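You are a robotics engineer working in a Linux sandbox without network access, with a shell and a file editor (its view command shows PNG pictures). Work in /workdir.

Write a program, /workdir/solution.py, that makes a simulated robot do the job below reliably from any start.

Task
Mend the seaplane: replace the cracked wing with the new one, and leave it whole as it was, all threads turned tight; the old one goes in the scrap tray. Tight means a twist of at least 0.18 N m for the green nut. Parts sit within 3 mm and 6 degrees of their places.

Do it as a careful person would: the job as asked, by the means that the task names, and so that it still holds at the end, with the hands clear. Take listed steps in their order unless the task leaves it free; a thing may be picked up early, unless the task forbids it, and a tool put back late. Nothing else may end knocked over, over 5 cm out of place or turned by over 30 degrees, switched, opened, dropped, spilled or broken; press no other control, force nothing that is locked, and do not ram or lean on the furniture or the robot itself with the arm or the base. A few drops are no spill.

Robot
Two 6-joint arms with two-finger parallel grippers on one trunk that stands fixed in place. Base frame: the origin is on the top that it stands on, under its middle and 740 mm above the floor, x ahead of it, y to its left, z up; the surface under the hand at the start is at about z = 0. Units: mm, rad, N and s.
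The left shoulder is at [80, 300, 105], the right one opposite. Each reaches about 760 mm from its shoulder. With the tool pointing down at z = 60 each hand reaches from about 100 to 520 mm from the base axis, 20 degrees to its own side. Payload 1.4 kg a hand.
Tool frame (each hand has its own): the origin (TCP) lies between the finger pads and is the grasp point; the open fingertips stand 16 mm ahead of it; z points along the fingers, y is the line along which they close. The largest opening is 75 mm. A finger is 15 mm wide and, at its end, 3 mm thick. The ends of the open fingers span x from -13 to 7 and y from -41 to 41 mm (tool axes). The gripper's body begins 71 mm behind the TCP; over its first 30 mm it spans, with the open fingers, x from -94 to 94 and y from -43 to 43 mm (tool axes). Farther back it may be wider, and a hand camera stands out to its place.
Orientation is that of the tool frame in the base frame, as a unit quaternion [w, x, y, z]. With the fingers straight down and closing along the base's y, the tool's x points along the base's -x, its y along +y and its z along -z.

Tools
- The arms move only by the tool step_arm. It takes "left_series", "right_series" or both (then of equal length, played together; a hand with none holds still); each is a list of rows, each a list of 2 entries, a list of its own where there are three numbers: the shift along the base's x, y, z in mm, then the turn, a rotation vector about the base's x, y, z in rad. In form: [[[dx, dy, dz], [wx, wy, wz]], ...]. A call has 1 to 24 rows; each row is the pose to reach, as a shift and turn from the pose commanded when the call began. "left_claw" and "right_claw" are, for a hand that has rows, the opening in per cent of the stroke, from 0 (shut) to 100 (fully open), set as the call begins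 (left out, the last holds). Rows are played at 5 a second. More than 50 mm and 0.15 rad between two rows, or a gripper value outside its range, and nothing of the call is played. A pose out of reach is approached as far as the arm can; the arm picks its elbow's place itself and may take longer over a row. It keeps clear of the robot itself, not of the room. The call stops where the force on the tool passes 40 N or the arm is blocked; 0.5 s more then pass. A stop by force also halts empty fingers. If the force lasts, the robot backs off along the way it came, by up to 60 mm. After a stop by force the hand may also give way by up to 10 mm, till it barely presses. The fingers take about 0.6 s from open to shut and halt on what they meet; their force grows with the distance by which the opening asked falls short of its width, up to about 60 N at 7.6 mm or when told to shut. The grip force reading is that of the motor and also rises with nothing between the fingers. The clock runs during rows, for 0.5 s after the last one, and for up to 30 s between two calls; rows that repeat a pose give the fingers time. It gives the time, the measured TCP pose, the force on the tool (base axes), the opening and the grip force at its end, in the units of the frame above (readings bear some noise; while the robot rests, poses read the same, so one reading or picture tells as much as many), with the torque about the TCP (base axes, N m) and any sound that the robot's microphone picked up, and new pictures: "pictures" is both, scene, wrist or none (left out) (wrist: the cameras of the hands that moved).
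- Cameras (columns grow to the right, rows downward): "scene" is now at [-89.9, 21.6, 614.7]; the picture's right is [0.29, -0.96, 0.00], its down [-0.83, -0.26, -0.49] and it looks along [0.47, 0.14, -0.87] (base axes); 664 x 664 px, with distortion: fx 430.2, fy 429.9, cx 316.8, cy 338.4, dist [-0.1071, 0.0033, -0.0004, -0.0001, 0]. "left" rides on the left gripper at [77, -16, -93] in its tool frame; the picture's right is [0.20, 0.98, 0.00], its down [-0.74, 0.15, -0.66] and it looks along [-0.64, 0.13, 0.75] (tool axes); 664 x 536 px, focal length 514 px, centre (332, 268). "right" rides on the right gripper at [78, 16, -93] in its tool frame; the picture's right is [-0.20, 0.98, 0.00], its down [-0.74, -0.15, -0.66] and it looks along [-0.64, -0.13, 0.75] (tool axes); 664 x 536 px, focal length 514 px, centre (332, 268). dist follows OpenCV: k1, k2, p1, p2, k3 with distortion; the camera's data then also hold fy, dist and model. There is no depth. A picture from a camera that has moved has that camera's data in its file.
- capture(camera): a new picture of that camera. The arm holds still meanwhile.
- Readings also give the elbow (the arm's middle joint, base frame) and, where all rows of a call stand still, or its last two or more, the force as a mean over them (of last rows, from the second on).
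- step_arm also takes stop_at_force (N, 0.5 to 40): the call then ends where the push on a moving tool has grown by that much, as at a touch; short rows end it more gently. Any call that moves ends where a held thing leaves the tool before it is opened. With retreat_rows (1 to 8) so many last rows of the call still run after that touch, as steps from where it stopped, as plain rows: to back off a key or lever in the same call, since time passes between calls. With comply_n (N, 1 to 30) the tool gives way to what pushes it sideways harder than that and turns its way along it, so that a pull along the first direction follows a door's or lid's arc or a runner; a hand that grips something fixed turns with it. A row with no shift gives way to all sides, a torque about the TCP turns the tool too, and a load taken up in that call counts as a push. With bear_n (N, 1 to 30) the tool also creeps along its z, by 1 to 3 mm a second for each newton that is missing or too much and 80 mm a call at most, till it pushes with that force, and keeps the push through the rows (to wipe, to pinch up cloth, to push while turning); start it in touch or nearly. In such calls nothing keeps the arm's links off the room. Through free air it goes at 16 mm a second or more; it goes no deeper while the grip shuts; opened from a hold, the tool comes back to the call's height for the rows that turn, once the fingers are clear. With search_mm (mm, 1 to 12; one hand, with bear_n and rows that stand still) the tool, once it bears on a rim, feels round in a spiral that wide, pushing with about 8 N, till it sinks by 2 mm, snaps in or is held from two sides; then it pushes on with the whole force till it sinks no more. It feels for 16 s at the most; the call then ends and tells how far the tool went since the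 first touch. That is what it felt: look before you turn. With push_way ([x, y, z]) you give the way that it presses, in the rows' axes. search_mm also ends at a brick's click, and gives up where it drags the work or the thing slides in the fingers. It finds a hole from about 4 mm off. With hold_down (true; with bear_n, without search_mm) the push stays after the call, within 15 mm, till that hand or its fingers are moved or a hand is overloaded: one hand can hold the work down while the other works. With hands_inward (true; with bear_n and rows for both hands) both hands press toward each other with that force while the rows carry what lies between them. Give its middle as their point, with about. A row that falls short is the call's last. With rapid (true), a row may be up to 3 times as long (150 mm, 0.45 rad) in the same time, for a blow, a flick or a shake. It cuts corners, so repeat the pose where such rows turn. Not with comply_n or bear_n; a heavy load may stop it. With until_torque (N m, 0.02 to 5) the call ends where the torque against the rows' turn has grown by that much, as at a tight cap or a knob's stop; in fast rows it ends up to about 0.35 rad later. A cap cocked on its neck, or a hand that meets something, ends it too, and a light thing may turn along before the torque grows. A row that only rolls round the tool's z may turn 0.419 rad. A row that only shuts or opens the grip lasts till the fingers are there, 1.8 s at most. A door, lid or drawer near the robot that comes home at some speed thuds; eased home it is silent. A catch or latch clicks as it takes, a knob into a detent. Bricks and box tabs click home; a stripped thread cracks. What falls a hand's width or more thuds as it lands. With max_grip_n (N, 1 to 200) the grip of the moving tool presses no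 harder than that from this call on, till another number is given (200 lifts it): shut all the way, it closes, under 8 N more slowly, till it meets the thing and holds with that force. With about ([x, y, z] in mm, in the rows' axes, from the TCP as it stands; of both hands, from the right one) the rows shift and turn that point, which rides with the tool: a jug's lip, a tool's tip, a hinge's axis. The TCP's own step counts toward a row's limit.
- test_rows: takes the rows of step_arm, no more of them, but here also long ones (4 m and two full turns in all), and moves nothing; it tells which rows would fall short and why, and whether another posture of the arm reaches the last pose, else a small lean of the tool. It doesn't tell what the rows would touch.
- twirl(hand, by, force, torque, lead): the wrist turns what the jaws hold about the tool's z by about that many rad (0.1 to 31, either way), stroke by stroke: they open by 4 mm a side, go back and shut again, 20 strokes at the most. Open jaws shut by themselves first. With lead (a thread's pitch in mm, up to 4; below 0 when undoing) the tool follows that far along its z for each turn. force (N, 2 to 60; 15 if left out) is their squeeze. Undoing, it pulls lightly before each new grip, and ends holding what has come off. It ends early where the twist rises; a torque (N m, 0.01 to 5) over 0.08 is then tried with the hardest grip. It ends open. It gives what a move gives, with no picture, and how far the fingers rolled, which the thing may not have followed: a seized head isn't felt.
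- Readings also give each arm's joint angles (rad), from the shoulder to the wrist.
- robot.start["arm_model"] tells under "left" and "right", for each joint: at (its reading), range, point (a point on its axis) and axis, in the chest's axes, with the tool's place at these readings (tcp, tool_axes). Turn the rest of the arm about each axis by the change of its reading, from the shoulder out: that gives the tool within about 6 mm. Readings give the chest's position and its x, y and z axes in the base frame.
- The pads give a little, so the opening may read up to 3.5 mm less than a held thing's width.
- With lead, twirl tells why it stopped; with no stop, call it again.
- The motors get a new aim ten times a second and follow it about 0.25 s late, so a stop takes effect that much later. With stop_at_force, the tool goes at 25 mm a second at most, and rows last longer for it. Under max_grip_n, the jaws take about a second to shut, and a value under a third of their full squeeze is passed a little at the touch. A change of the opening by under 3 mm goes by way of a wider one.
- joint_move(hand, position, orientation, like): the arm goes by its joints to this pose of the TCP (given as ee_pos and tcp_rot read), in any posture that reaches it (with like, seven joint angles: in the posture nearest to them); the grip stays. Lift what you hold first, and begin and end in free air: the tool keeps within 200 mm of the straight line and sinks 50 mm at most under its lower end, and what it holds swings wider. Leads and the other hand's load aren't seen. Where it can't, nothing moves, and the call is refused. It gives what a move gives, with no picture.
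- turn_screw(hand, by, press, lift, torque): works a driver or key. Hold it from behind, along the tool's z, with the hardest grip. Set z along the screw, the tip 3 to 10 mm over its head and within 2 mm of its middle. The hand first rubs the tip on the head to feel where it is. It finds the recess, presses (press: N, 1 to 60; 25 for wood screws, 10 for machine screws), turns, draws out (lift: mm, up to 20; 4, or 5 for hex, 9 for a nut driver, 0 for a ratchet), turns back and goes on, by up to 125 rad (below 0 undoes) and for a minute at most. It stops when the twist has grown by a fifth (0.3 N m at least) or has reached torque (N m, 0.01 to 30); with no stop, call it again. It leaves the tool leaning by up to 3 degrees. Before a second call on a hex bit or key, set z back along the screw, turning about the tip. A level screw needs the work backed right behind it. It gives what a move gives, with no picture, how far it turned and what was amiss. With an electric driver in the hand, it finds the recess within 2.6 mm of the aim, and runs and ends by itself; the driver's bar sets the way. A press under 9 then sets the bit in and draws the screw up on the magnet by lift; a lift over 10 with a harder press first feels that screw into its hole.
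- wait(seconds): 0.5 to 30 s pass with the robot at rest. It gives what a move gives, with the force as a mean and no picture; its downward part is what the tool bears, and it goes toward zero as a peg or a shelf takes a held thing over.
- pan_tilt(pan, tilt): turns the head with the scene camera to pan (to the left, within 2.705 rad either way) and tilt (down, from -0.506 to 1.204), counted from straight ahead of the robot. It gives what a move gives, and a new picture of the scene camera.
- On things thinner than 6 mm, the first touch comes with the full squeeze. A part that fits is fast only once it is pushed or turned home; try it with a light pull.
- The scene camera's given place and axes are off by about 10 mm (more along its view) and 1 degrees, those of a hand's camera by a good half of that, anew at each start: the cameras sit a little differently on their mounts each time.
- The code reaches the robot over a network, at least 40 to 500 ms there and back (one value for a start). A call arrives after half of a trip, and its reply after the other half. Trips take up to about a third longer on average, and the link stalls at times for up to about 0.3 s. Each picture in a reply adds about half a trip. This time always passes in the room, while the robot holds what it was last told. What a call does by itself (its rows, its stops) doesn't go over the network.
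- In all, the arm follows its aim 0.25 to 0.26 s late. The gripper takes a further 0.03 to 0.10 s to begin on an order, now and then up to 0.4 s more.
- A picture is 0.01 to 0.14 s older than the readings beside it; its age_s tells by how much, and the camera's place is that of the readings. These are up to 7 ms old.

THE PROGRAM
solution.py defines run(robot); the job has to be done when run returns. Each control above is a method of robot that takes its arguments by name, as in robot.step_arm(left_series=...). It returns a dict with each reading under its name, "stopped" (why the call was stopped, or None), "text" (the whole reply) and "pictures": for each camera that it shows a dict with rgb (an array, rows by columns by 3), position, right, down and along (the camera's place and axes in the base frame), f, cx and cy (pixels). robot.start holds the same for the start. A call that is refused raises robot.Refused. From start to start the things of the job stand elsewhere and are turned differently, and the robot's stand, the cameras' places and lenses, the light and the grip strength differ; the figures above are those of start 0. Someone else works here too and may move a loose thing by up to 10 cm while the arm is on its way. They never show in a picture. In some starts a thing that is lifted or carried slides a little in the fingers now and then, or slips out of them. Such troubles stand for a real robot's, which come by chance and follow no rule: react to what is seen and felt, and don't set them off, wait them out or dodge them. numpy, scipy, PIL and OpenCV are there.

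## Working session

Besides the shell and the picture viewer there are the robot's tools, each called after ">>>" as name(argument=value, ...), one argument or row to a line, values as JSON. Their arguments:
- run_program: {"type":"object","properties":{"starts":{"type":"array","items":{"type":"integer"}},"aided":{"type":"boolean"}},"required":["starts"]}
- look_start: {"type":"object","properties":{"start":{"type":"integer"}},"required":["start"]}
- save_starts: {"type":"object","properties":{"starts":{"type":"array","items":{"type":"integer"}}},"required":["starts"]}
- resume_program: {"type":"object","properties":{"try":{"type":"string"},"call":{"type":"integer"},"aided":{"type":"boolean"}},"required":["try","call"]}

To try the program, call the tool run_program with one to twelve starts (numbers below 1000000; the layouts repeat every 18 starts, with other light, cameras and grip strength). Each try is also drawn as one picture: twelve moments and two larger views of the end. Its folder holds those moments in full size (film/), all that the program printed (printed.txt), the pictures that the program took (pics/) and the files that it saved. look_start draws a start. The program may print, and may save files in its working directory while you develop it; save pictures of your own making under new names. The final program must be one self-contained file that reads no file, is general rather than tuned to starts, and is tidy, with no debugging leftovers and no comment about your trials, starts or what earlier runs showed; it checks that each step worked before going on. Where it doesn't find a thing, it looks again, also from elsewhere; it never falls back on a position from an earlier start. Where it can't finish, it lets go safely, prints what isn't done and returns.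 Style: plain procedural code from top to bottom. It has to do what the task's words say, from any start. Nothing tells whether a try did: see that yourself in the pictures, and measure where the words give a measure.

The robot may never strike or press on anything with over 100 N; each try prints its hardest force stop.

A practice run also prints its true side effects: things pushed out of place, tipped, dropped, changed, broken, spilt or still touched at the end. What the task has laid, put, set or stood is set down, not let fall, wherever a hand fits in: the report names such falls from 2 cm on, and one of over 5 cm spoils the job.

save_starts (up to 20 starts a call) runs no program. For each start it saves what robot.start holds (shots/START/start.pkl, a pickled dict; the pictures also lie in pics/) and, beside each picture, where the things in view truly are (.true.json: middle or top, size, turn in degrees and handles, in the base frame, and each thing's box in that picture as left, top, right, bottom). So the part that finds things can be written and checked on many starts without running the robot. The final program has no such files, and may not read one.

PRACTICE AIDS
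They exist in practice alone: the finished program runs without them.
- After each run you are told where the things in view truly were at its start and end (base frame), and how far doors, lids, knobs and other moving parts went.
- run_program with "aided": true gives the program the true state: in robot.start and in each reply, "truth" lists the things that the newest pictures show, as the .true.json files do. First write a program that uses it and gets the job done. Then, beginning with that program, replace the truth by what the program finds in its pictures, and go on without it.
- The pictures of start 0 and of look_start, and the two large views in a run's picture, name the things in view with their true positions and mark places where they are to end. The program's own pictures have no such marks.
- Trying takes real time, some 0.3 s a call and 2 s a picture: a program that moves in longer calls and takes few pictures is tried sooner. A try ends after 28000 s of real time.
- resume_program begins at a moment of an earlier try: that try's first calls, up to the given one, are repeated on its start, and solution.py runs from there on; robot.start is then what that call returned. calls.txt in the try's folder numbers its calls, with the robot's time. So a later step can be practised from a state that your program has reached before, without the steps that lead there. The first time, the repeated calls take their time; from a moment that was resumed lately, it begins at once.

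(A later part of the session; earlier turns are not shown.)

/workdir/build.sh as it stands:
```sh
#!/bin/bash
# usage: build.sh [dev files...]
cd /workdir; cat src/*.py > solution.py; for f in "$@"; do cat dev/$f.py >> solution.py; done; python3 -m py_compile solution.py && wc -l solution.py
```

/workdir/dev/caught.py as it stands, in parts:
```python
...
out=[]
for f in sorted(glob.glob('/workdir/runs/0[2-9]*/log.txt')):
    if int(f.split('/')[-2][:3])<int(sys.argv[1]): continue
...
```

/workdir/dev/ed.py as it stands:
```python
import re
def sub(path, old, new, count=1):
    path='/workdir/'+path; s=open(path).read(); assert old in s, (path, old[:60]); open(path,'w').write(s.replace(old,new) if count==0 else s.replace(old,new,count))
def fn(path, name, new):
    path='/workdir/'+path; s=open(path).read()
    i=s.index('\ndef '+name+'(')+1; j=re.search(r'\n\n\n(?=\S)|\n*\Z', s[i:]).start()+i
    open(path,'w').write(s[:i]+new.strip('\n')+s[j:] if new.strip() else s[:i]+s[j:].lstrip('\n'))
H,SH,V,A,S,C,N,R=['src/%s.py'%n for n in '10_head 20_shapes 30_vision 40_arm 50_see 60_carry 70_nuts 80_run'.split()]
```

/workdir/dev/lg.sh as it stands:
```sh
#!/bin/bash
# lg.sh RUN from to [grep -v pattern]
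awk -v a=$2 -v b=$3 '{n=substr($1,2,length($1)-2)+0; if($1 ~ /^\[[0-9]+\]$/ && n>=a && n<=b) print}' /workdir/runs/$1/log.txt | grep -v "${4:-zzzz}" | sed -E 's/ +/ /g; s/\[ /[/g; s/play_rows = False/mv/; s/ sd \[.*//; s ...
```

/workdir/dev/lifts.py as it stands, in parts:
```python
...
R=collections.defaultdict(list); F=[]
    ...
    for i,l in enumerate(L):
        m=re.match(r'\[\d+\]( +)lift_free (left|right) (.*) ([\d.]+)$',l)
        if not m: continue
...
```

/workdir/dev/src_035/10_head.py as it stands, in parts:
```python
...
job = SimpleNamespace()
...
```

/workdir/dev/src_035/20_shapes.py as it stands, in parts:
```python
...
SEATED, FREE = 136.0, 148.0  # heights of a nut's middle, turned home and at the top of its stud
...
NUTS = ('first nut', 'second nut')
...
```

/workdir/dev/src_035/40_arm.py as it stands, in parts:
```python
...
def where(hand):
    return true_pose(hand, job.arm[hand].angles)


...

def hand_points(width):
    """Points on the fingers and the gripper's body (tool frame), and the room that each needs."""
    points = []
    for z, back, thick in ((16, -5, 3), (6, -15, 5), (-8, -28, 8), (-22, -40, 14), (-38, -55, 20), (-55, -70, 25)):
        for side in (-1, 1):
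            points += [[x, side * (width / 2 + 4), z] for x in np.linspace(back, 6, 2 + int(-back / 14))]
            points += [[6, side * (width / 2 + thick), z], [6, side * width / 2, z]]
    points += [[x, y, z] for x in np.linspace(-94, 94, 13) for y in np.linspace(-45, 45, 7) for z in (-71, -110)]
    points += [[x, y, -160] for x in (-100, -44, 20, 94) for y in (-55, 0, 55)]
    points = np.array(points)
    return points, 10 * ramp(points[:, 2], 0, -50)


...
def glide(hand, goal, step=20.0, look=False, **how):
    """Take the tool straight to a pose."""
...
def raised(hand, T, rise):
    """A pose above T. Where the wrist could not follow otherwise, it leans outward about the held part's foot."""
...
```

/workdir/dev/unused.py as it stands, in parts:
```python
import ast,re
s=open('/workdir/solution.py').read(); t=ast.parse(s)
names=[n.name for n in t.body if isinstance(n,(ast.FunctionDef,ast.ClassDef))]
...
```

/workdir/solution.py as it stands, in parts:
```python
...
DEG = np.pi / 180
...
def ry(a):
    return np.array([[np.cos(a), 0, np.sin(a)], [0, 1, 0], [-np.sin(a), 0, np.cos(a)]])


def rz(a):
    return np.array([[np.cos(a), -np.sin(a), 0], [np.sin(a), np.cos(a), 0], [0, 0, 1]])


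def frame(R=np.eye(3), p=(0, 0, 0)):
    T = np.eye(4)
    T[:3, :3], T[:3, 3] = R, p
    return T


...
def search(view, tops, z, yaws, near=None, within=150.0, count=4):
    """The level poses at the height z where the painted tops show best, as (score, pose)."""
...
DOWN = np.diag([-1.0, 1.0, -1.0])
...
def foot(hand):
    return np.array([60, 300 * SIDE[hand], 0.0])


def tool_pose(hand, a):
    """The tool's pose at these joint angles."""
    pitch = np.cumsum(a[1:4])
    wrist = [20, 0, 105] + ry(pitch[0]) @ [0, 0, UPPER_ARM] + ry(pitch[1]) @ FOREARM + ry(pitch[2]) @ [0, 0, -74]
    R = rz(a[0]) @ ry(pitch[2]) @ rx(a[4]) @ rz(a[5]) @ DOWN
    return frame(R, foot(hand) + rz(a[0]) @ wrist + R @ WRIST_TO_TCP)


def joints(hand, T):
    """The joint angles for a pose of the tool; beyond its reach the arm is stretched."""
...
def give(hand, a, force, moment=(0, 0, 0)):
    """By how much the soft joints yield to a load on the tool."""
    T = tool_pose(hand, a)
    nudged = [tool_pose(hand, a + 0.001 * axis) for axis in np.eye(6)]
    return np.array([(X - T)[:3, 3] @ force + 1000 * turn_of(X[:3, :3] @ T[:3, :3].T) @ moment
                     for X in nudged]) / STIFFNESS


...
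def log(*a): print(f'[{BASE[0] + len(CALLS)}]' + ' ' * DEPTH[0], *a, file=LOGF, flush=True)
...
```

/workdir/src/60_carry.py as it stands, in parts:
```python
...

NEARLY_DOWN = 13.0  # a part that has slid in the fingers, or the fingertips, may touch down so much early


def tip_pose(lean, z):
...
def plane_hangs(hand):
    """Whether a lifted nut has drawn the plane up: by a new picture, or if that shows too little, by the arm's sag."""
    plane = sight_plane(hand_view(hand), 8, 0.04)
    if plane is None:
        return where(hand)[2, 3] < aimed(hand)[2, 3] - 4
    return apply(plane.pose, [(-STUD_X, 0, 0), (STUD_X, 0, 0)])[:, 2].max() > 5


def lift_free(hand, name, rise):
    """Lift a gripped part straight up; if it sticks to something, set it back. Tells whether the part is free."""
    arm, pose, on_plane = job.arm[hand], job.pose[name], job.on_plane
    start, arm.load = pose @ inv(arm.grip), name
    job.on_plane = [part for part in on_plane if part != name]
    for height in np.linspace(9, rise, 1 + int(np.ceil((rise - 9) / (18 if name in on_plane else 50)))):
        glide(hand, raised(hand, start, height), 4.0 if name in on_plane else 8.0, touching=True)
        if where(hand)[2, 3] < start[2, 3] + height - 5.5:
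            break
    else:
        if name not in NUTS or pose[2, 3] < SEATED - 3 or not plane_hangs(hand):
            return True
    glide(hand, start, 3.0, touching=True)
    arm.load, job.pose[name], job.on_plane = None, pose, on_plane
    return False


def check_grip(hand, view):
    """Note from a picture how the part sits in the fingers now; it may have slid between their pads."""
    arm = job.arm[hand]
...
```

>>> run_program(
  starts=[307,313,314,315,316,317],
  aided=true,
)

```text
start 307: the program ran to its end; ended at 1656 s after 760 calls; force stops 0; side effects: none; picture: runs/038_start307/film.png
truly, at the start (base frame, mm): seaplane body middle [213.0, -7.0, 70.0], turned -91.0 degrees; new wing middle [233.0, 191.0, 19.0], turned 5.0 degrees; cabin block middle [180.0, -6.0, 100.0], turned -91.0 degrees; yellow wing middle [180.0, -6.0, 123.0], turned -91.0 degrees; green nut middle [181.0, 27.0, 136.0], turned -91.0 degrees; green nut middle [179.0, -39.0, 136.0], turned -91.0 degrees; cracked wing middle [180.0, -6.0, 77.0], turned -91.0 degrees; scrap top [355.0, -220.0, 4.0], turned -90.0 degrees; scrap tray middle [355.0, -220.0, 14.0], turned -90.0 degrees; wing rest middle [233.0, 191.0, 7.0], turned -85.0 degrees; seaplane leaflet middle [663.0, -27.0, 133.0], turned -90.0 degrees
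truly, at the end (base frame, mm): seaplane body middle [226.0, -47.0, 70.0], turned -107.0 degrees; new wing middle [194.0, -36.0, 77.0], turned -109.0 degrees; cabin block middle [194.0, -36.0, 100.0], turned -108.0 degrees; yellow wing middle [194.0, -36.0, 123.0], turned -107.0 degrees; green nut middle [204.0, -5.0, 136.0], turned -7.0 degrees; green nut middle [184.0, -68.0, 136.0], turned 4.0 degrees; cracked wing middle [361.0, -217.0, 9.0], turned -180.0 degrees; scrap top [355.0, -220.0, 4.0], turned -90.0 degrees; scrap tray middle [355.0, -220.0, 14.0], turned -90.0 degrees; wing rest middle [233.0, 191.0, 7.0], turned -85.0 degrees

start 313: the program ran to its end; ended at 870 s after 370 calls; force stops 26, the hardest at 55 N; side effects: sp scrap was pushed out of place; sp body is still touched; picture: runs/038_start313/film.png
truly, at the start (base frame, mm): seaplane body middle [349.0, 31.0, 70.0], turned -63.0 degrees; new wing middle [294.0, 267.0, 19.0], turned -14.0 degrees; cabin block middle [319.0, 16.0, 100.0], turned -63.0 degrees; yellow wing middle [319.0, 16.0, 123.0], turned -63.0 degrees; green nut middle [304.0, 46.0, 136.0], turned -63.0 degrees; green nut middle [334.0, -13.0, 136.0], turned -63.0 degrees; cracked wing middle [319.0, 16.0, 77.0], turned -63.0 degrees; scrap top [355.0, -170.0, 4.0], turned -90.0 degrees; wing rest middle [294.0, 267.0, 7.0], turned -104.0 degrees; scrap tray middle [355.0, -170.0, 14.0], turned -90.0 degrees; seaplane leaflet middle [638.0, 88.0, 133.0], turned -89.0 degrees
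truly, at the end (base frame, mm): seaplane body middle [200.0, 171.0, 76.0], turned -121.0 degrees; new wing middle [301.0, 283.0, 19.0], turned -16.0 degrees; cabin block middle [177.0, 185.0, 111.0], turned -121.0 degrees; yellow wing middle [180.0, 182.0, 134.0], turned -121.0 degrees; green nut middle [304.0, 345.0, 8.0], turned 62.0 degrees; green nut middle [166.0, 153.0, 158.0], turned 129.0 degrees; cracked wing middle [173.0, 187.0, 88.0], turned -121.0 degrees; scrap top [330.0, -461.0, 4.0], turned -129.0 degrees; scrap tray middle [330.0, -461.0, 14.0], turned -129.0 degrees; wing rest middle [295.0, 268.0, 7.0], turned -106.0 degrees
EXC <run_path>.Stuck: the second nut could not be laid down

start 314: the program ran to its end; ended at 1773 s after 764 calls; force stops 0; side effects: none; picture: runs/038_start314/film.png
truly, at the start (base frame, mm): seaplane body middle [279.0, -62.0, 70.0], turned -116.0 degrees; new wing middle [223.0, 144.0, 19.0], turned 6.0 degrees; cabin block middle [249.0, -47.0, 100.0], turned -116.0 degrees; yellow wing middle [249.0, -47.0, 123.0], turned -116.0 degrees; green nut middle [264.0, -18.0, 136.0], turned -116.0 degrees; green nut middle [234.0, -77.0, 136.0], turned -116.0 degrees; cracked wing middle [249.0, -47.0, 77.0], turned -116.0 degrees; scrap top [355.0, -270.0, 4.0], turned -90.0 degrees; scrap tray middle [355.0, -270.0, 14.0], turned -90.0 degrees; wing rest middle [223.0, 144.0, 7.0], turned -84.0 degrees; seaplane leaflet middle [615.0, 67.0, 133.0], turned -82.0 degrees
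truly, at the end (base frame, mm): seaplane body middle [271.0, -69.0, 70.0], turned -118.0 degrees; new wing middle [242.0, -53.0, 77.0], turned -118.0 degrees; cabin block middle [242.0, -53.0, 100.0], turned -119.0 degrees; yellow wing middle [242.0, -53.0, 123.0], turned -118.0 degrees; green nut middle [257.0, -24.0, 136.0], turned -81.0 degrees; green nut middle [226.0, -83.0, 136.0], turned 17.0 degrees; cracked wing middle [363.0, -267.0, 9.0], turned -177.0 degrees; scrap top [355.0, -270.0, 4.0], turned -90.0 degrees; scrap tray middle [355.0, -270.0, 14.0], turned -90.0 degrees; wing rest middle [223.0, 144.0, 7.0], turned -84.0 degrees

start 315: the program ran to its end; ended at 1600 s after 746 calls; force stops 0; side effects: none; picture: runs/038_start315/film.png
truly, at the start (base frame, mm): seaplane body middle [285.0, 0.0, 70.0], turned -76.0 degrees; new wing middle [325.0, 165.0, 19.0], turned 8.0 degrees; cabin block middle [253.0, -8.0, 100.0], turned -76.0 degrees; yellow wing middle [253.0, -8.0, 123.0], turned -76.0 degrees; green nut middle [245.0, 24.0, 136.0], turned -76.0 degrees; green nut middle [261.0, -40.0, 136.0], turned -76.0 degrees; cracked wing middle [253.0, -8.0, 77.0], turned -76.0 degrees; scrap top [355.0, -270.0, 4.0], turned -90.0 degrees; scrap tray middle [355.0, -270.0, 14.0], turned -90.0 degrees; wing rest middle [325.0, 165.0, 7.0], turned -82.0 degrees; seaplane leaflet middle [637.0, -55.0, 133.0], turned -90.0 degrees
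truly, at the end (base frame, mm): seaplane body middle [283.0, -4.0, 70.0], turned -86.0 degrees; new wing middle [249.0, -6.0, 77.0], turned -86.0 degrees; cabin block middle [249.0, -6.0, 100.0], turned -86.0 degrees; yellow wing middle [249.0, -6.0, 123.0], turned -85.0 degrees; green nut middle [247.0, 27.0, 136.0], turned -107.0 degrees; green nut middle [252.0, -39.0, 136.0], turned -88.0 degrees; cracked wing middle [368.0, -265.0, 9.0], turned 0.0 degrees; scrap top [355.0, -270.0, 4.0], turned -90.0 degrees; scrap tray middle [355.0, -270.0, 14.0], turned -90.0 degrees; wing rest middle [325.0, 165.0, 7.0], turned -82.0 degrees

start 316: the program ran to its end; ended at 1724 s after 742 calls; force stops 0; side effects: none; picture: runs/038_start316/film.png
truly, at the start (base frame, mm): seaplane body middle [210.0, 30.0, 70.0], turned -93.0 degrees; new wing middle [326.0, 206.0, 19.0], turned -18.0 degrees; cabin block middle [177.0, 32.0, 100.0], turned -93.0 degrees; yellow wing middle [177.0, 32.0, 123.0], turned -93.0 degrees; green nut middle [179.0, 65.0, 136.0], turned -93.0 degrees; green nut middle [175.0, -1.0, 136.0], turned -93.0 degrees; cracked wing middle [177.0, 32.0, 77.0], turned -93.0 degrees; scrap top [355.0, -270.0, 4.0], turned -90.0 degrees; scrap tray middle [355.0, -270.0, 14.0], turned -90.0 degrees; wing rest middle [326.0, 206.0, 7.0], turned -108.0 degrees; seaplane leaflet middle [604.0, 52.0, 133.0], turned -95.0 degrees
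truly, at the end (base frame, mm): seaplane body middle [211.0, 32.0, 70.0], turned -97.0 degrees; new wing middle [178.0, 36.0, 77.0], turned -97.0 degrees; cabin block middle [178.0, 36.0, 100.0], turned -97.0 degrees; yellow wing middle [177.0, 36.0, 123.0], turned -98.0 degrees; green nut middle [182.0, 69.0, 136.0], turned 126.0 degrees; green nut middle [174.0, 3.0, 136.0], turned -153.0 degrees; cracked wing middle [352.0, -276.0, 9.0], turned -180.0 degrees; scrap top [357.0, -278.0, 4.0], turned -90.0 degrees; scrap tray middle [357.0, -278.0, 14.0], turned -90.0 degrees; wing rest middle [326.0, 206.0, 7.0], turned -108.0 degrees

start 317: the program ran to its end; ended at 1377 s after 689 calls; force stops 0; side effects: none; picture: runs/038_start317/film.png
truly, at the start (base frame, mm): seaplane body middle [197.0, 64.0, 70.0], turned -93.0 degrees; new wing middle [376.0, 278.0, 19.0], turned -7.0 degrees; cabin block middle [164.0, 66.0, 100.0], turned -93.0 degrees; yellow wing middle [164.0, 66.0, 123.0], turned -93.0 degrees; green nut middle [166.0, 99.0, 136.0], turned -93.0 degrees; green nut middle [162.0, 33.0, 136.0], turned -93.0 degrees; cracked wing middle [164.0, 66.0, 77.0], turned -93.0 degrees; scrap top [355.0, -170.0, 4.0], turned -90.0 degrees; wing rest middle [376.0, 278.0, 7.0], turned -97.0 degrees; scrap tray middle [355.0, -170.0, 14.0], turned -90.0 degrees; seaplane leaflet middle [637.0, 100.0, 133.0], turned -92.0 degrees
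truly, at the end (base frame, mm): seaplane body middle [183.0, 75.0, 70.0], turned -105.0 degrees; new wing middle [151.0, 83.0, 77.0], turned -105.0 degrees; cabin block middle [151.0, 84.0, 100.0], turned -106.0 degrees; yellow wing middle [150.0, 84.0, 123.0], turned -106.0 degrees; green nut middle [160.0, 116.0, 136.0], turned -40.0 degrees; green nut middle [142.0, 52.0, 136.0], turned 58.0 degrees; cracked wing middle [357.0, -172.0, 9.0], turned -179.0 degrees; scrap top [355.0, -170.0, 4.0], turned -90.0 degrees; wing rest middle [376.0, 278.0, 7.0], turned -97.0 degrees; scrap tray middle [355.0, -170.0, 14.0], turned -90.0 degrees
```

```bash
cd /workdir; for r in runs/038_*; do echo $r; grep HANGTEST $r/log.txt | sed -E 's/ +/ /g' | cut -c1-120; done; n=$(grep HANGTEST runs/038_start313/log.txt | tail -1 | grep -o '^\[[0-9]*' | tr -d '['); W=230 dev/lg.sh 038_start313 $((n-3)) $((n+1))
```

```text
runs/038_start307
[122] HANGTEST True [ -7.5 -11.8] (8.7, 158, 0.85) true [(131.0, 2)]
[141] HANGTEST False [-1.4 -1.3] (0.0, 187, 0.84) true [(123.0, 0)]
[248] HANGTEST True [-5.6 -8.9] (12.5, 198, 0.75) true [(134.0, 3)]
[262] HANGTEST False [-0.6 -0. ] (-0.2, 172, 0.62) true [(123.0, 0)]
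[492] HANGTEST True [-7.4 -8.8] (13.1, 226, 0.78) true [(133.0, 3)]
[607] HANGTEST True [-6.1 -9.9] (11.3, 295, 0.9) true [(133.0, 1)]
runs/038_start313
[139] HANGTEST True [ -8.4 -15.4] (5.4, 246, 0.95) true [(127.0, 1)]
[150] HANGTEST False [-1.3 0.8] (0.2, 206, 0.93) true [(123.0, 0)]
[274] HANGTEST False [ -7.8 -16.2] (5.0, 258, 0.77) true [(126.0, 0)]
runs/038_start314
[145] HANGTEST True [-7.1 -9.3] (13.0, 139, 0.86) true [(133.0, 3)]
[155] HANGTEST False [ 1.2 -0.3] (0.7, 133, 0.84) true [(123.0, 0)]
[273] HANGTEST True [-6.9 -9.7] (12.4, 223, 0.83) true [(134.0, 2)]
[285] HANGTEST False [1.3 0.7] (0.1, 246, 0.86) true [(123.0, 0)]
[485] HANGTEST True [ -7.7 -11.3] (10.3, 281, 0.92) true [(131.0, 3)]
[611] HANGTEST True [ -7.7 -13.6] (7.8, 249, 0.91) true [(130.0, 1)]
runs/038_start315
[140] HANGTEST True [ -8.6 -13.1] (9.1, 311, 0.97) true [(131.0, 1)]
[150] HANGTEST False [-1.8 -0. ] (0.3, 248, 0.94) true [(123.0, 0)]
[279] HANGTEST True [ -8.5 -13.3] (7.7, 183, 0.85) true [(130.0, 0)]
[290] HANGTEST False [-0.5 -0.5] (-0.2, 210, 0.88) true [(123.0, 0)]
[453] HANGTEST True [ -7.7 -13.9] (7.8, 252, 0.83) true [(130.0, 1)]
[574] HANGTEST True [ -9.1 -13.7] (7.6, 258, 0.9) true [(130.0, 1)]
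runs/038_start316
[126] HANGTEST True [-5.2 -8.5] (12.4, 174, 0.79) true [(133.0, 4)]
[139] HANGTEST True [-5.5 -8.6] (12.1, 283, 0.81) true [(133.0, 2)]
[150] HANGTEST False [0.4 0.1] (0.2, 299, 0.73) true [(123.0, 0)]
[300] HANGTEST True [-8.1 -9.3] (11.9, 248, 0.62) true [(134.0, 0)]
[309] HANGTEST True [-8.2 -8.9] (12.6, 242, 0.62) true [(135.0, 1)]
[321] HANGTEST False [-0. 0.3] (0.1, 237, 0.59) true [(123.0, 0)]
[478] HANGTEST True [-6.9 -7.8] (13.7, 226, 0.68) true [(135.0, 2)]
[587] HANGTEST True [-8.4 -9.9] (11.8, 134, 0.62) true [(134.0, 1)]
runs/038_start317
[122] HANGTEST True [-7.3 -8.1] (13.8, 225, 0.79) true [(136.0, 2)]
[138] HANGTEST False [1.1 0. ] (0.5, 264, 0.82) true [(123.0, 0)]
[243] HANGTEST True [-7.2 -7.8] (13.2, 324, 0.88) true [(135.0, 1)]
[256] HANGTEST False [0.2 0.7] (0.4, 306, 0.83) true [(123.0, 0)]
[422] HANGTEST True [-6. -8.3] (14.2, 279, 0.85) true [(136.0, 2)]
[526] HANGTEST True [-7.7 -6.8] (15.6, 218, 0.86) true [(136.0, 3)]
[271] mv n15 r [337.1 -26.1 160.6 -69.7 12.3] F[0.2 -1. 1.1] Mz -0.04 w26.5 err[1.9 -0.6 0.2 0.5] spare 4
[271] lift_free right second nut 21.0
[272] mv n3 r [337. -27. 161.5 -69.5 12.2] F[3.4 2.8 0.3] Mz -0.07 w26.5 err[2.3 -1.1 -7.8 1.1] spare 4
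[273] mv n3 r [334.8 -29.3 165.2 -69.4 12.2] F[-1.7 -0.8 -7.2] Mz 0.05 w26.5 err[0.5 -2.8 -16.1 3.1] spare 4
[274] TRUTH {'seaplane b': [(345, 26, 74, -52, 0)], 'cabin bloc': [(319, 5, 103, -53, 0)], 'yellow win': [(318, 5, 126, -53, 0)], 'green nut': [(304, 345, 8, 62, 0), (339, -21, 151, -158, 0)], 'cracked wi': [(319, 5, 80, -53, 0)]}
[274] mv n1 r [334.7 -29.3 165.2 -69.3 12.2] F[-0.2 0. -5.5] Mz 0.04 w26.5 err[0.5 -2.8 -16.1 3.1] spare 4
[274] fit#161 n4 r45 258=0.77 d [0.7 -2.2 4.8 0.4 -0.2 -0.2]
[274] plane_hangs = False 
[274] HANGTEST False [-7.8 -16.2] (5.0, 258, 0.77) true [(126.0, 0)]
[274] put_aside right
[275] TRUTH {'seaplane b': [(345, 26, 74, -52, 1)], 'cabin bloc': [(319, 5, 104, -53, 1)], 'yellow win': [(318, 5, 127, -53, 1)], 'green nut': [(304, 345, 8, 62, 0), (339, -21, 151, -158, 1)], 'cracked wi': [(319, 5, 81, -53, 1)]}
[275] choose_spot = [270. -300. 8. 150. 0.] 
[275] lay_down right [270. -300. 8. 150. 0.] [0. 0. 0. 0. 0.]
```

```bash
cd /workdir && cat >> dev/lifts.py <<'E'
if len(sys.argv)>2:
    for k,v in sorted(R.items()):
        if k!=('nut','stud'): print(k,[(x[0],x[1].replace('start',''),x[2]) for x in v if x[0]<-float(sys.argv[2])])
E
python3 dev/lifts.py 25 5.2 | tail -8; grep -c "does not come free" runs/0[2-3]*/log.txt | grep -v ":0"; grep -E "sight_on_studs = True" runs/038_start307/log.txt | sed -E 's/ +/ /g; s/sight_on.*drift//' | awk 'NR%5==0' | tr '\n' ' '
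```

```text
('cabin', 'stud') []
('cabin', 'table') [(-5.6, '026_84', '[340]'), (-5.5, '027_87', '[436]'), (-6.0, '027_89', '[477]'), (-6.3, '028_93', '[417]'), (-7.0, '028_93', '[426]'), (-6.6, '028_93', '[437]'), (-7.4, '028_93', '[448]'), (-7.3, '028_93', '[477]'), (-5.6, '028_93', '[487]'), (-5.4, '028_93', '[525]'), (-7.8, '028_96', '[372]'), (-5.8, '028_96', '[391]'), (-5.8, '028_96', '[409]'), (-6.4, '028_97', '[323]'), (-5.9, '029_60', '[426]'), (-5.7, '030_101', '[337]'), (-5.6, '030_107', '[347]'), (-6.0, '031_86', '[487]'), (-5.4, '031_99', '[395]')]
('cracked wing', 'stud') [(-5.9, '027_87', '[397]'), (-6.3, '027_87', '[406]')]
('cracked wing', 'table') [(-8.4, '031_86', '[415]'), (-6.8, '031_86', '[427]')]
('new wing', 'table') []
('nut', 'table') []
('yellow wing', 'stud') []
('yellow wing', 'table') [(-5.3, '026_77', '[323]'), (-5.3, '027_85', '[408]'), (-5.4, '028_89', '[481]'), (-5.3, '030_105', '[482]'), (-5.4, '034_142', '[400]')]
runs/028_start93/log.txt:3
[52]  [-1.5 -1.2 0. 1. 0. ] [89]  [-1.5 -2.2 0. 1.6 0. ] [133]  [-1.7 -2.4 0. 0.8 0. ] [167]  [ 0.1 -1.4 -0. 2.4 0. ] [205]  [ 1. 0. -0. 3.6 0. ] [252]  [ 5.9 -12.5 -0. 3.4 0. ] [505]  [ 5.8 -19. -0. -1.8 0. ] [549]  [-12.7 -28.2 0. -14.7 0. ] [612]  [-13.2 -30.4 0. -24.5 0. ] [650]  [-12.2 -31.6 0. -25.2 0. ] [702]  [ 6.7 -0.8 -0. 9.6 0. ] [757]  [ 7.5 -6.5 -0. -6.1 0. ] 
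```

```bash
cd /workdir && for x in "030_start101 337" "030_start107 347" "028_start93 426" "028_start96 372" "034_start142 400" "031_start86 415" "027_start87 406"; do set -- $x; echo "== $x"; W=140 dev/lg.sh $1 $2 $(($2+3)) "TRUTH\|fit#" | grep -E "lift_free|mv" | tail -n +1 | head -6; done; diff <(sed -n '/^def lift_free/,/^def check/p' dev/src_027/60_carry.py) <(sed -n '/^def lift_free/,/^def check/p' src/60_carry.py) | head -30
```

```text
== 030_start101 337
[337] mv n3 l [442.9 40.5 32.6 -179.8 11.4] F[0.7 -0.6 -0.1] Mz -0.01 w41.7 err[-0.9 0.4 -2.4 0.3] spare 24
[337] lift_free left cabin 45.00
[338] mv n1 l [440.6 41.7 35.9 -179.9 10.9] F[-4.9 3.2 -3. ] Mz 0.00 w41.7 err[-2.3 1.5 -5.7 0.6] spare 22
[339] mv n3 l [441.7 41.4 32.1 -179.8 11.4] F[-2.2 1.4 0.9] Mz -0.03 w41.7 err[-1.2 1.2 -0.5 0. ] spare 24
[340] mv n3 l [441.9 41.3 32.3 -179.7 11.5] F[-0.1 0.2 1.5] Mz -0.01 w58.4 err[-1. 1. -0.3 0.1] spare 24
== 030_start107 347
[347] mv n3 l [490.7 83.6 31.8 -89.8 12.1] F[1.3 0.3 0.8] Mz -0.02 w41.1 err[-0.4 -0.1 -1.5 0.1] spare 11
[347] lift_free left cabin 45.00
[348] mv n1 l [489. 84.6 37.1 -89.7 11.7] F[5.2 -1.3 0. ] Mz -0.04 w41.1 err[-2.1 1. -3.7 0.7] spare 11
[349] mv n5 l [489.3 84.5 71.2 -89.8 11.6] F[-0.3 -0.2 -2.1] Mz -0.02 w41.1 err[-1.8 0.9 -5.6 0.8] spare 11
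[350] mv n15 l [488.7 84.8 32.3 -90. 11.7] F[1.3 0.4 1.4] Mz -0.04 w41.1 err[-2.4 1.2 0.5 0.6] spare 11
== 028_start93 426
[426] mv n3 r [284. -123.4 59.8 91.7 17.4] F[0.2 0.2 0.8] Mz -0.01 w41.8 err[0.2 0.1 -1.3 0.2] spare 9
[426] lift_free right cabin 45.00
[427] mv n1 r [282.3 -124.5 66.2 91.6 17. ] F[-0.2 -0.9 -1.7] Mz -0.01 w41.8 err[-2.4 -1.2 -2.5 0.8] spare 9
[428] mv n5 r [280.4 -126.7 97.8 91.3 16.1] F[-1.2 -0.1 -5.3] Mz 0.03 w41.8 err[-4.3 -3.4 -7. 2. ] spare 9
[429] mv n15 r [285.1 -124.5 60.7 91.7 16.9] F[-0.4 -1.2 1.3] Mz 0.02 w41.8 err[0.4 -1.1 0.9 0.6] spare 9
== 028_start96 372
[372] mv n3 l [158.2 55.1 77.5 118.4 38.7] F[0.4 0.4 1.1] Mz -0.02 w41.6 err[2.2 1.5 -2.2 1.2] spare 34
[372] lift_free left cabin 45.00
[373] mv n1 l [157.9 61.1 78.6 118.4 36.5] F[-0.5 0. -2.5] Mz 0.00 w41.6 err[-0.8 5.8 -7.8 2.2] spare 37
[374] mv n3 l [159.2 59.4 75.2 118.6 37.1] F[-1. 1.1 5.4] Mz -0.02 w41.6 err[0.4 4.1 -2.2 1.7] spare 35
[375] mv n2 l [159.8 59.5 75. 119. 36.8] F[1.1 -0.8 0.8] Mz -0.03 w41.6 err[0.6 0.1 -0.2 0.6] spare 35
== 034_start142 400
[400] mv n3 l [408.1 460.9 19. 149.9 0.1] F[0.7 -0.2 1.1] Mz -0.01 w47.2 err[-0.6 0.1 -0.5 0.2] spare 27
[400] lift_free left yellow wing 45.00
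[401] mv n2 l [406.8 460.5 25. 150. 0.4] F[-0.1 0.6 -2.4] Mz -0.01 w47.2 err[-1.1 -0.3 -3. 0.5] spare 25
[402] mv n5 l [406.3 460.6 58.6 149.8 0.4] F[0.1 0. -2.2] Mz -0.06 w47.2 err[-1.6 -0.2 -5.4 0.6] spare 17
== 031_start86 415
[415] mv n3 l [487.5 163.9 20.7 -90.8 29.7] F[-1.1 -1.3 1.5] Mz -0.04 w47.5 err[-1.9 -0.4 -1.4 0.6] spare 26
[415] lift_free left cracked wing 45.00
[416] mv n1 l [485.4 164. 26. -90.2 29.6] F[2.9 -0.3 -2. ] Mz 0.04 w47.5 err[-2.9 0. -3.7 1. ] spare 26
[417] mv n5 l [483.8 163.5 57.3 -89.7 29.6] F[3.7 0.9 -1.6] Mz 0.00 w47.5 err[-4.5 -0.4 -8.4 2. ] spare 25
[418] mv n15 l [484. 163.5 20.8 -90.1 29.7] F[0.9 0.2 5. ] Mz -0.01 w47.5 err[-4.3 -0.4 0.1 1. ] spare 26
== 027_start87 406
[406] mv n3 r [346.9 -125.8 90.1 -100.3 12.1] F[0.4 -0.6 0.1] Mz -0.01 w47.5 err[-0.3 0.1 -2. 0.3] spare 28
[406] lift_free right cracked wing 77.00
[407] mv n2 r [346.5 -125.8 96.7 -100.5 11.8] F[1.8 -0.2 -1.7] Mz 0.08 w47.5 err[-0.3 0.1 -2.4 0.4] spare 26
[408] mv n5 r [346.2 -125.3 111.2 -100.5 11.8] F[0.4 -0.9 -2.5] Mz -0.04 w47.5 err[-0.6 0.6 -4.9 0.6] spare 22
[409] mv n5 r [346.8 -126.7 126.8 -100.6 11.7] F[-2.6 -1.5 -4.6] Mz -0.02 w47.5 err[0. -0.8 -6.3 0.9] spare 19
```

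```bash
cd /workdir && ./build.sh >/dev/null && cat > dev/lifts2.py <<'E'
import re,glob,sys,collections,numpy as np
exec(open('/workdir/solution.py').read())
def soft(h,p):
    hand={'l':'left','r':'right'}[h]; sw=np.arctan2(*(p-foot(hand))[1::-1]); a=joints(hand,frame(rz(sw)@ry(-8*DEG)@DOWN,p))
    return (tool_pose(hand,a+give(hand,a,(0,0,1)))-tool_pose(hand,a))[2,3]
R=collections.defaultdict(list)
for f in sorted(glob.glob('/workdir/runs/0[2-9]*/log.txt')):
    if int(f.split('/')[-2][:3])<25: continue
    L=open(f).read().split('\n')
    for i,l in enumerate(L):
        m=re.match(r'\[\d+\]( +)lift_free (left|right) (.*) ([\d.]+)$',l)
        if not m: continue
        d=len(m[1]); rows=[]; hang=None; forced='038_' in f and m[4]=='21.0'
        for k in L[i+1:i+40]:
            mm=re.match(r'\[\d+\]( +)',k)
            if not mm or (len(mm[1])<=d and not forced): break
            e=re.search(r'play_rows = \w+ n(\d+) (\w) \[\s*(\S+)\s+(\S+)\s+(\S+).*err\[\s*(\S+)\s+(\S+)\s+(\S+)',k)
            if e: c=soft(e[2],np.array([float(e[j]) for j in (3,4,5)])); rows.append((-float(e[8])/c,-float(e[8]),c))
            if 'HANGTEST' in k: hang='true [(123' not in k; break
        key=('nut' if 'nut' in m[3] else m[3], 'stud' if float(m[4])!=45 else 'table',hang)
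        if rows: R[key].append((*max(rows),f.split('/')[-2],l.split()[0]))
for k,v in sorted(R.items(),key=str):
    a=np.array([x[:3] for x in v]); print(k,len(a),'force',np.percentile(a[:,0],[0,10,50,90,98,100]).round(1),'soft',np.percentile(a[:,2],[0,50,100]).round(1), '' if k[0]=='nut' and k[1]=='stud' else [(round(float(x[0]),1),x[1],x[3].replace('start',''),x[4]) for x in v if x[0]>2.7 and x[1]>5])
E
python3 dev/lifts2.py
```

```text
('cabin', 'stud', None) 87 force [-0.1  0.5  1.   1.5  1.7  2. ] soft [1.4 1.8 3. ] []
('cabin', 'table', None) 148 force [-0.2  0.6  1.3  2.2  4.7  5.5] soft [0.9 1.6 3.6] [(4.0, 6.3, '028_93', '[417]'), (4.4, 7.0, '028_93', '[426]'), (4.2, 6.6, '028_93', '[437]'), (4.7, 7.4, '028_93', '[448]'), (4.1, 7.3, '028_93', '[477]'), (3.4, 5.6, '028_93', '[487]'), (5.5, 7.8, '028_96', '[372]'), (5.3, 5.8, '028_96', '[391]'), (5.2, 5.8, '028_96', '[409]'), (3.9, 6.4, '028_97', '[323]'), (3.1, 5.9, '029_60', '[426]')]
('cracked wing', 'stud', None) 88 force [0.1 0.5 1.2 2.  2.9 3.2] soft [1.6 2.1 3. ] [(2.9, 5.9, '027_87', '[397]'), (3.2, 6.3, '027_87', '[406]')]
('cracked wing', 'table', None) 22 force [-0.6  0.8  1.3  1.8  2.6  2.8] soft [1.2 1.6 3. ] [(2.8, 8.4, '031_86', '[415]')]
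('new wing', 'table', None) 97 force [-0.1  0.5  1.2  1.9  2.5  2.7] soft [1.  1.3 3.3] []
('nut', 'stud', False) 11 force [-0.5 -0.1  0.1  0.7  0.9  1. ] soft [1.1 1.8 2.1] 
('nut', 'stud', None) 303 force [-1.4 -0.5  1.2  4.4  4.7  5.8] soft [1.2 1.8 2.4] 
('nut', 'stud', True) 24 force [4.5 4.8 6.3 7.2 8.2 8.7] soft [1.2 1.7 2.3] 
('nut', 'table', None) 170 force [-0.8 -0.1  0.6  1.2  1.5  2.7] soft [0.9 1.4 3.3] []
('yellow wing', 'stud', None) 85 force [-0.4  0.   0.6  1.1  1.3  1.4] soft [1.4 1.8 2.5] []
('yellow wing', 'table', None) 96 force [-0.3  0.4  1.2  1.9  2.4  3. ] soft [1.  1.5 3.1] [(2.7, 5.3, '026_77', '[323]')]
```

```bash
cd /workdir && python3 - <<'E'
exec(open('dev/ed.py').read())
sub(A,'''def hand_points(width):''','''def sag(hand, weight):
    """By how much the tool, where it is now, sinks under this weight."""
    a = job.arm[hand].angles
    return (tool_pose(hand, a) - tool_pose(hand, a + give(hand, a, (0, 0, -weight))))[2, 3]


def hand_points(width):''')
fn(C,'lift_free','''
def lift_free(hand, name, rise):
    """Lift a gripped part straight up; if it sticks to something, set it back. Tells whether the part is free."""
    arm, pose, on_plane = job.arm[hand], job.pose[name], job.on_plane
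    start, arm.load = pose @ inv(arm.grip), name
    job.on_plane = [part for part in on_plane if part != name]
    threaded = name in NUTS and pose[2, 3] > SEATED - 3
    slack = 5.5 if threaded else max(5.5, sag(hand, HEAVY))
    for height in np.linspace(9, rise, 1 + int(np.ceil((rise - 9) / (18 if name in on_plane else 50)))):
        glide(hand, raised(hand, start, height), 4.0 if threaded or name in on_plane else 8.0, touching=True)
        if where(hand)[2, 3] < start[2, 3] + height - slack:
            break
    else:
        if not (threaded and plane_hangs(hand)):
            return True
    glide(hand, start, 3.0, touching=True)
    arm.load, job.pose[name], job.on_plane = None, pose, on_plane
    return False
''')
sub(C,"may touch down so much early\n","may touch down so much early\nHEAVY = 3.6  # N; more than any one part and the joints' friction, less than the whole plane\n")
sub(C,'''    """Whether a lifted nut has drawn the plane up: by a new picture, or if that shows too little, by the arm's sag."""''','''    """Whether a lifted nut has drawn the plane up: by a new picture or, if that shows too little, by the arm's sag."""''')
E
./build.sh && python3 dev/unused.py; ./build.sh hook
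```

```text
2258 solution.py
unused []
undefined set()
triple blanks 0 section heads ['\n\n\n', '\n\n\n', '\n\n\n', '\n\n\n', '\n\n\n', '\n\n\n', '\n\n\n', '\n\n\n', '\n\n\n']
2342 solution.py
```

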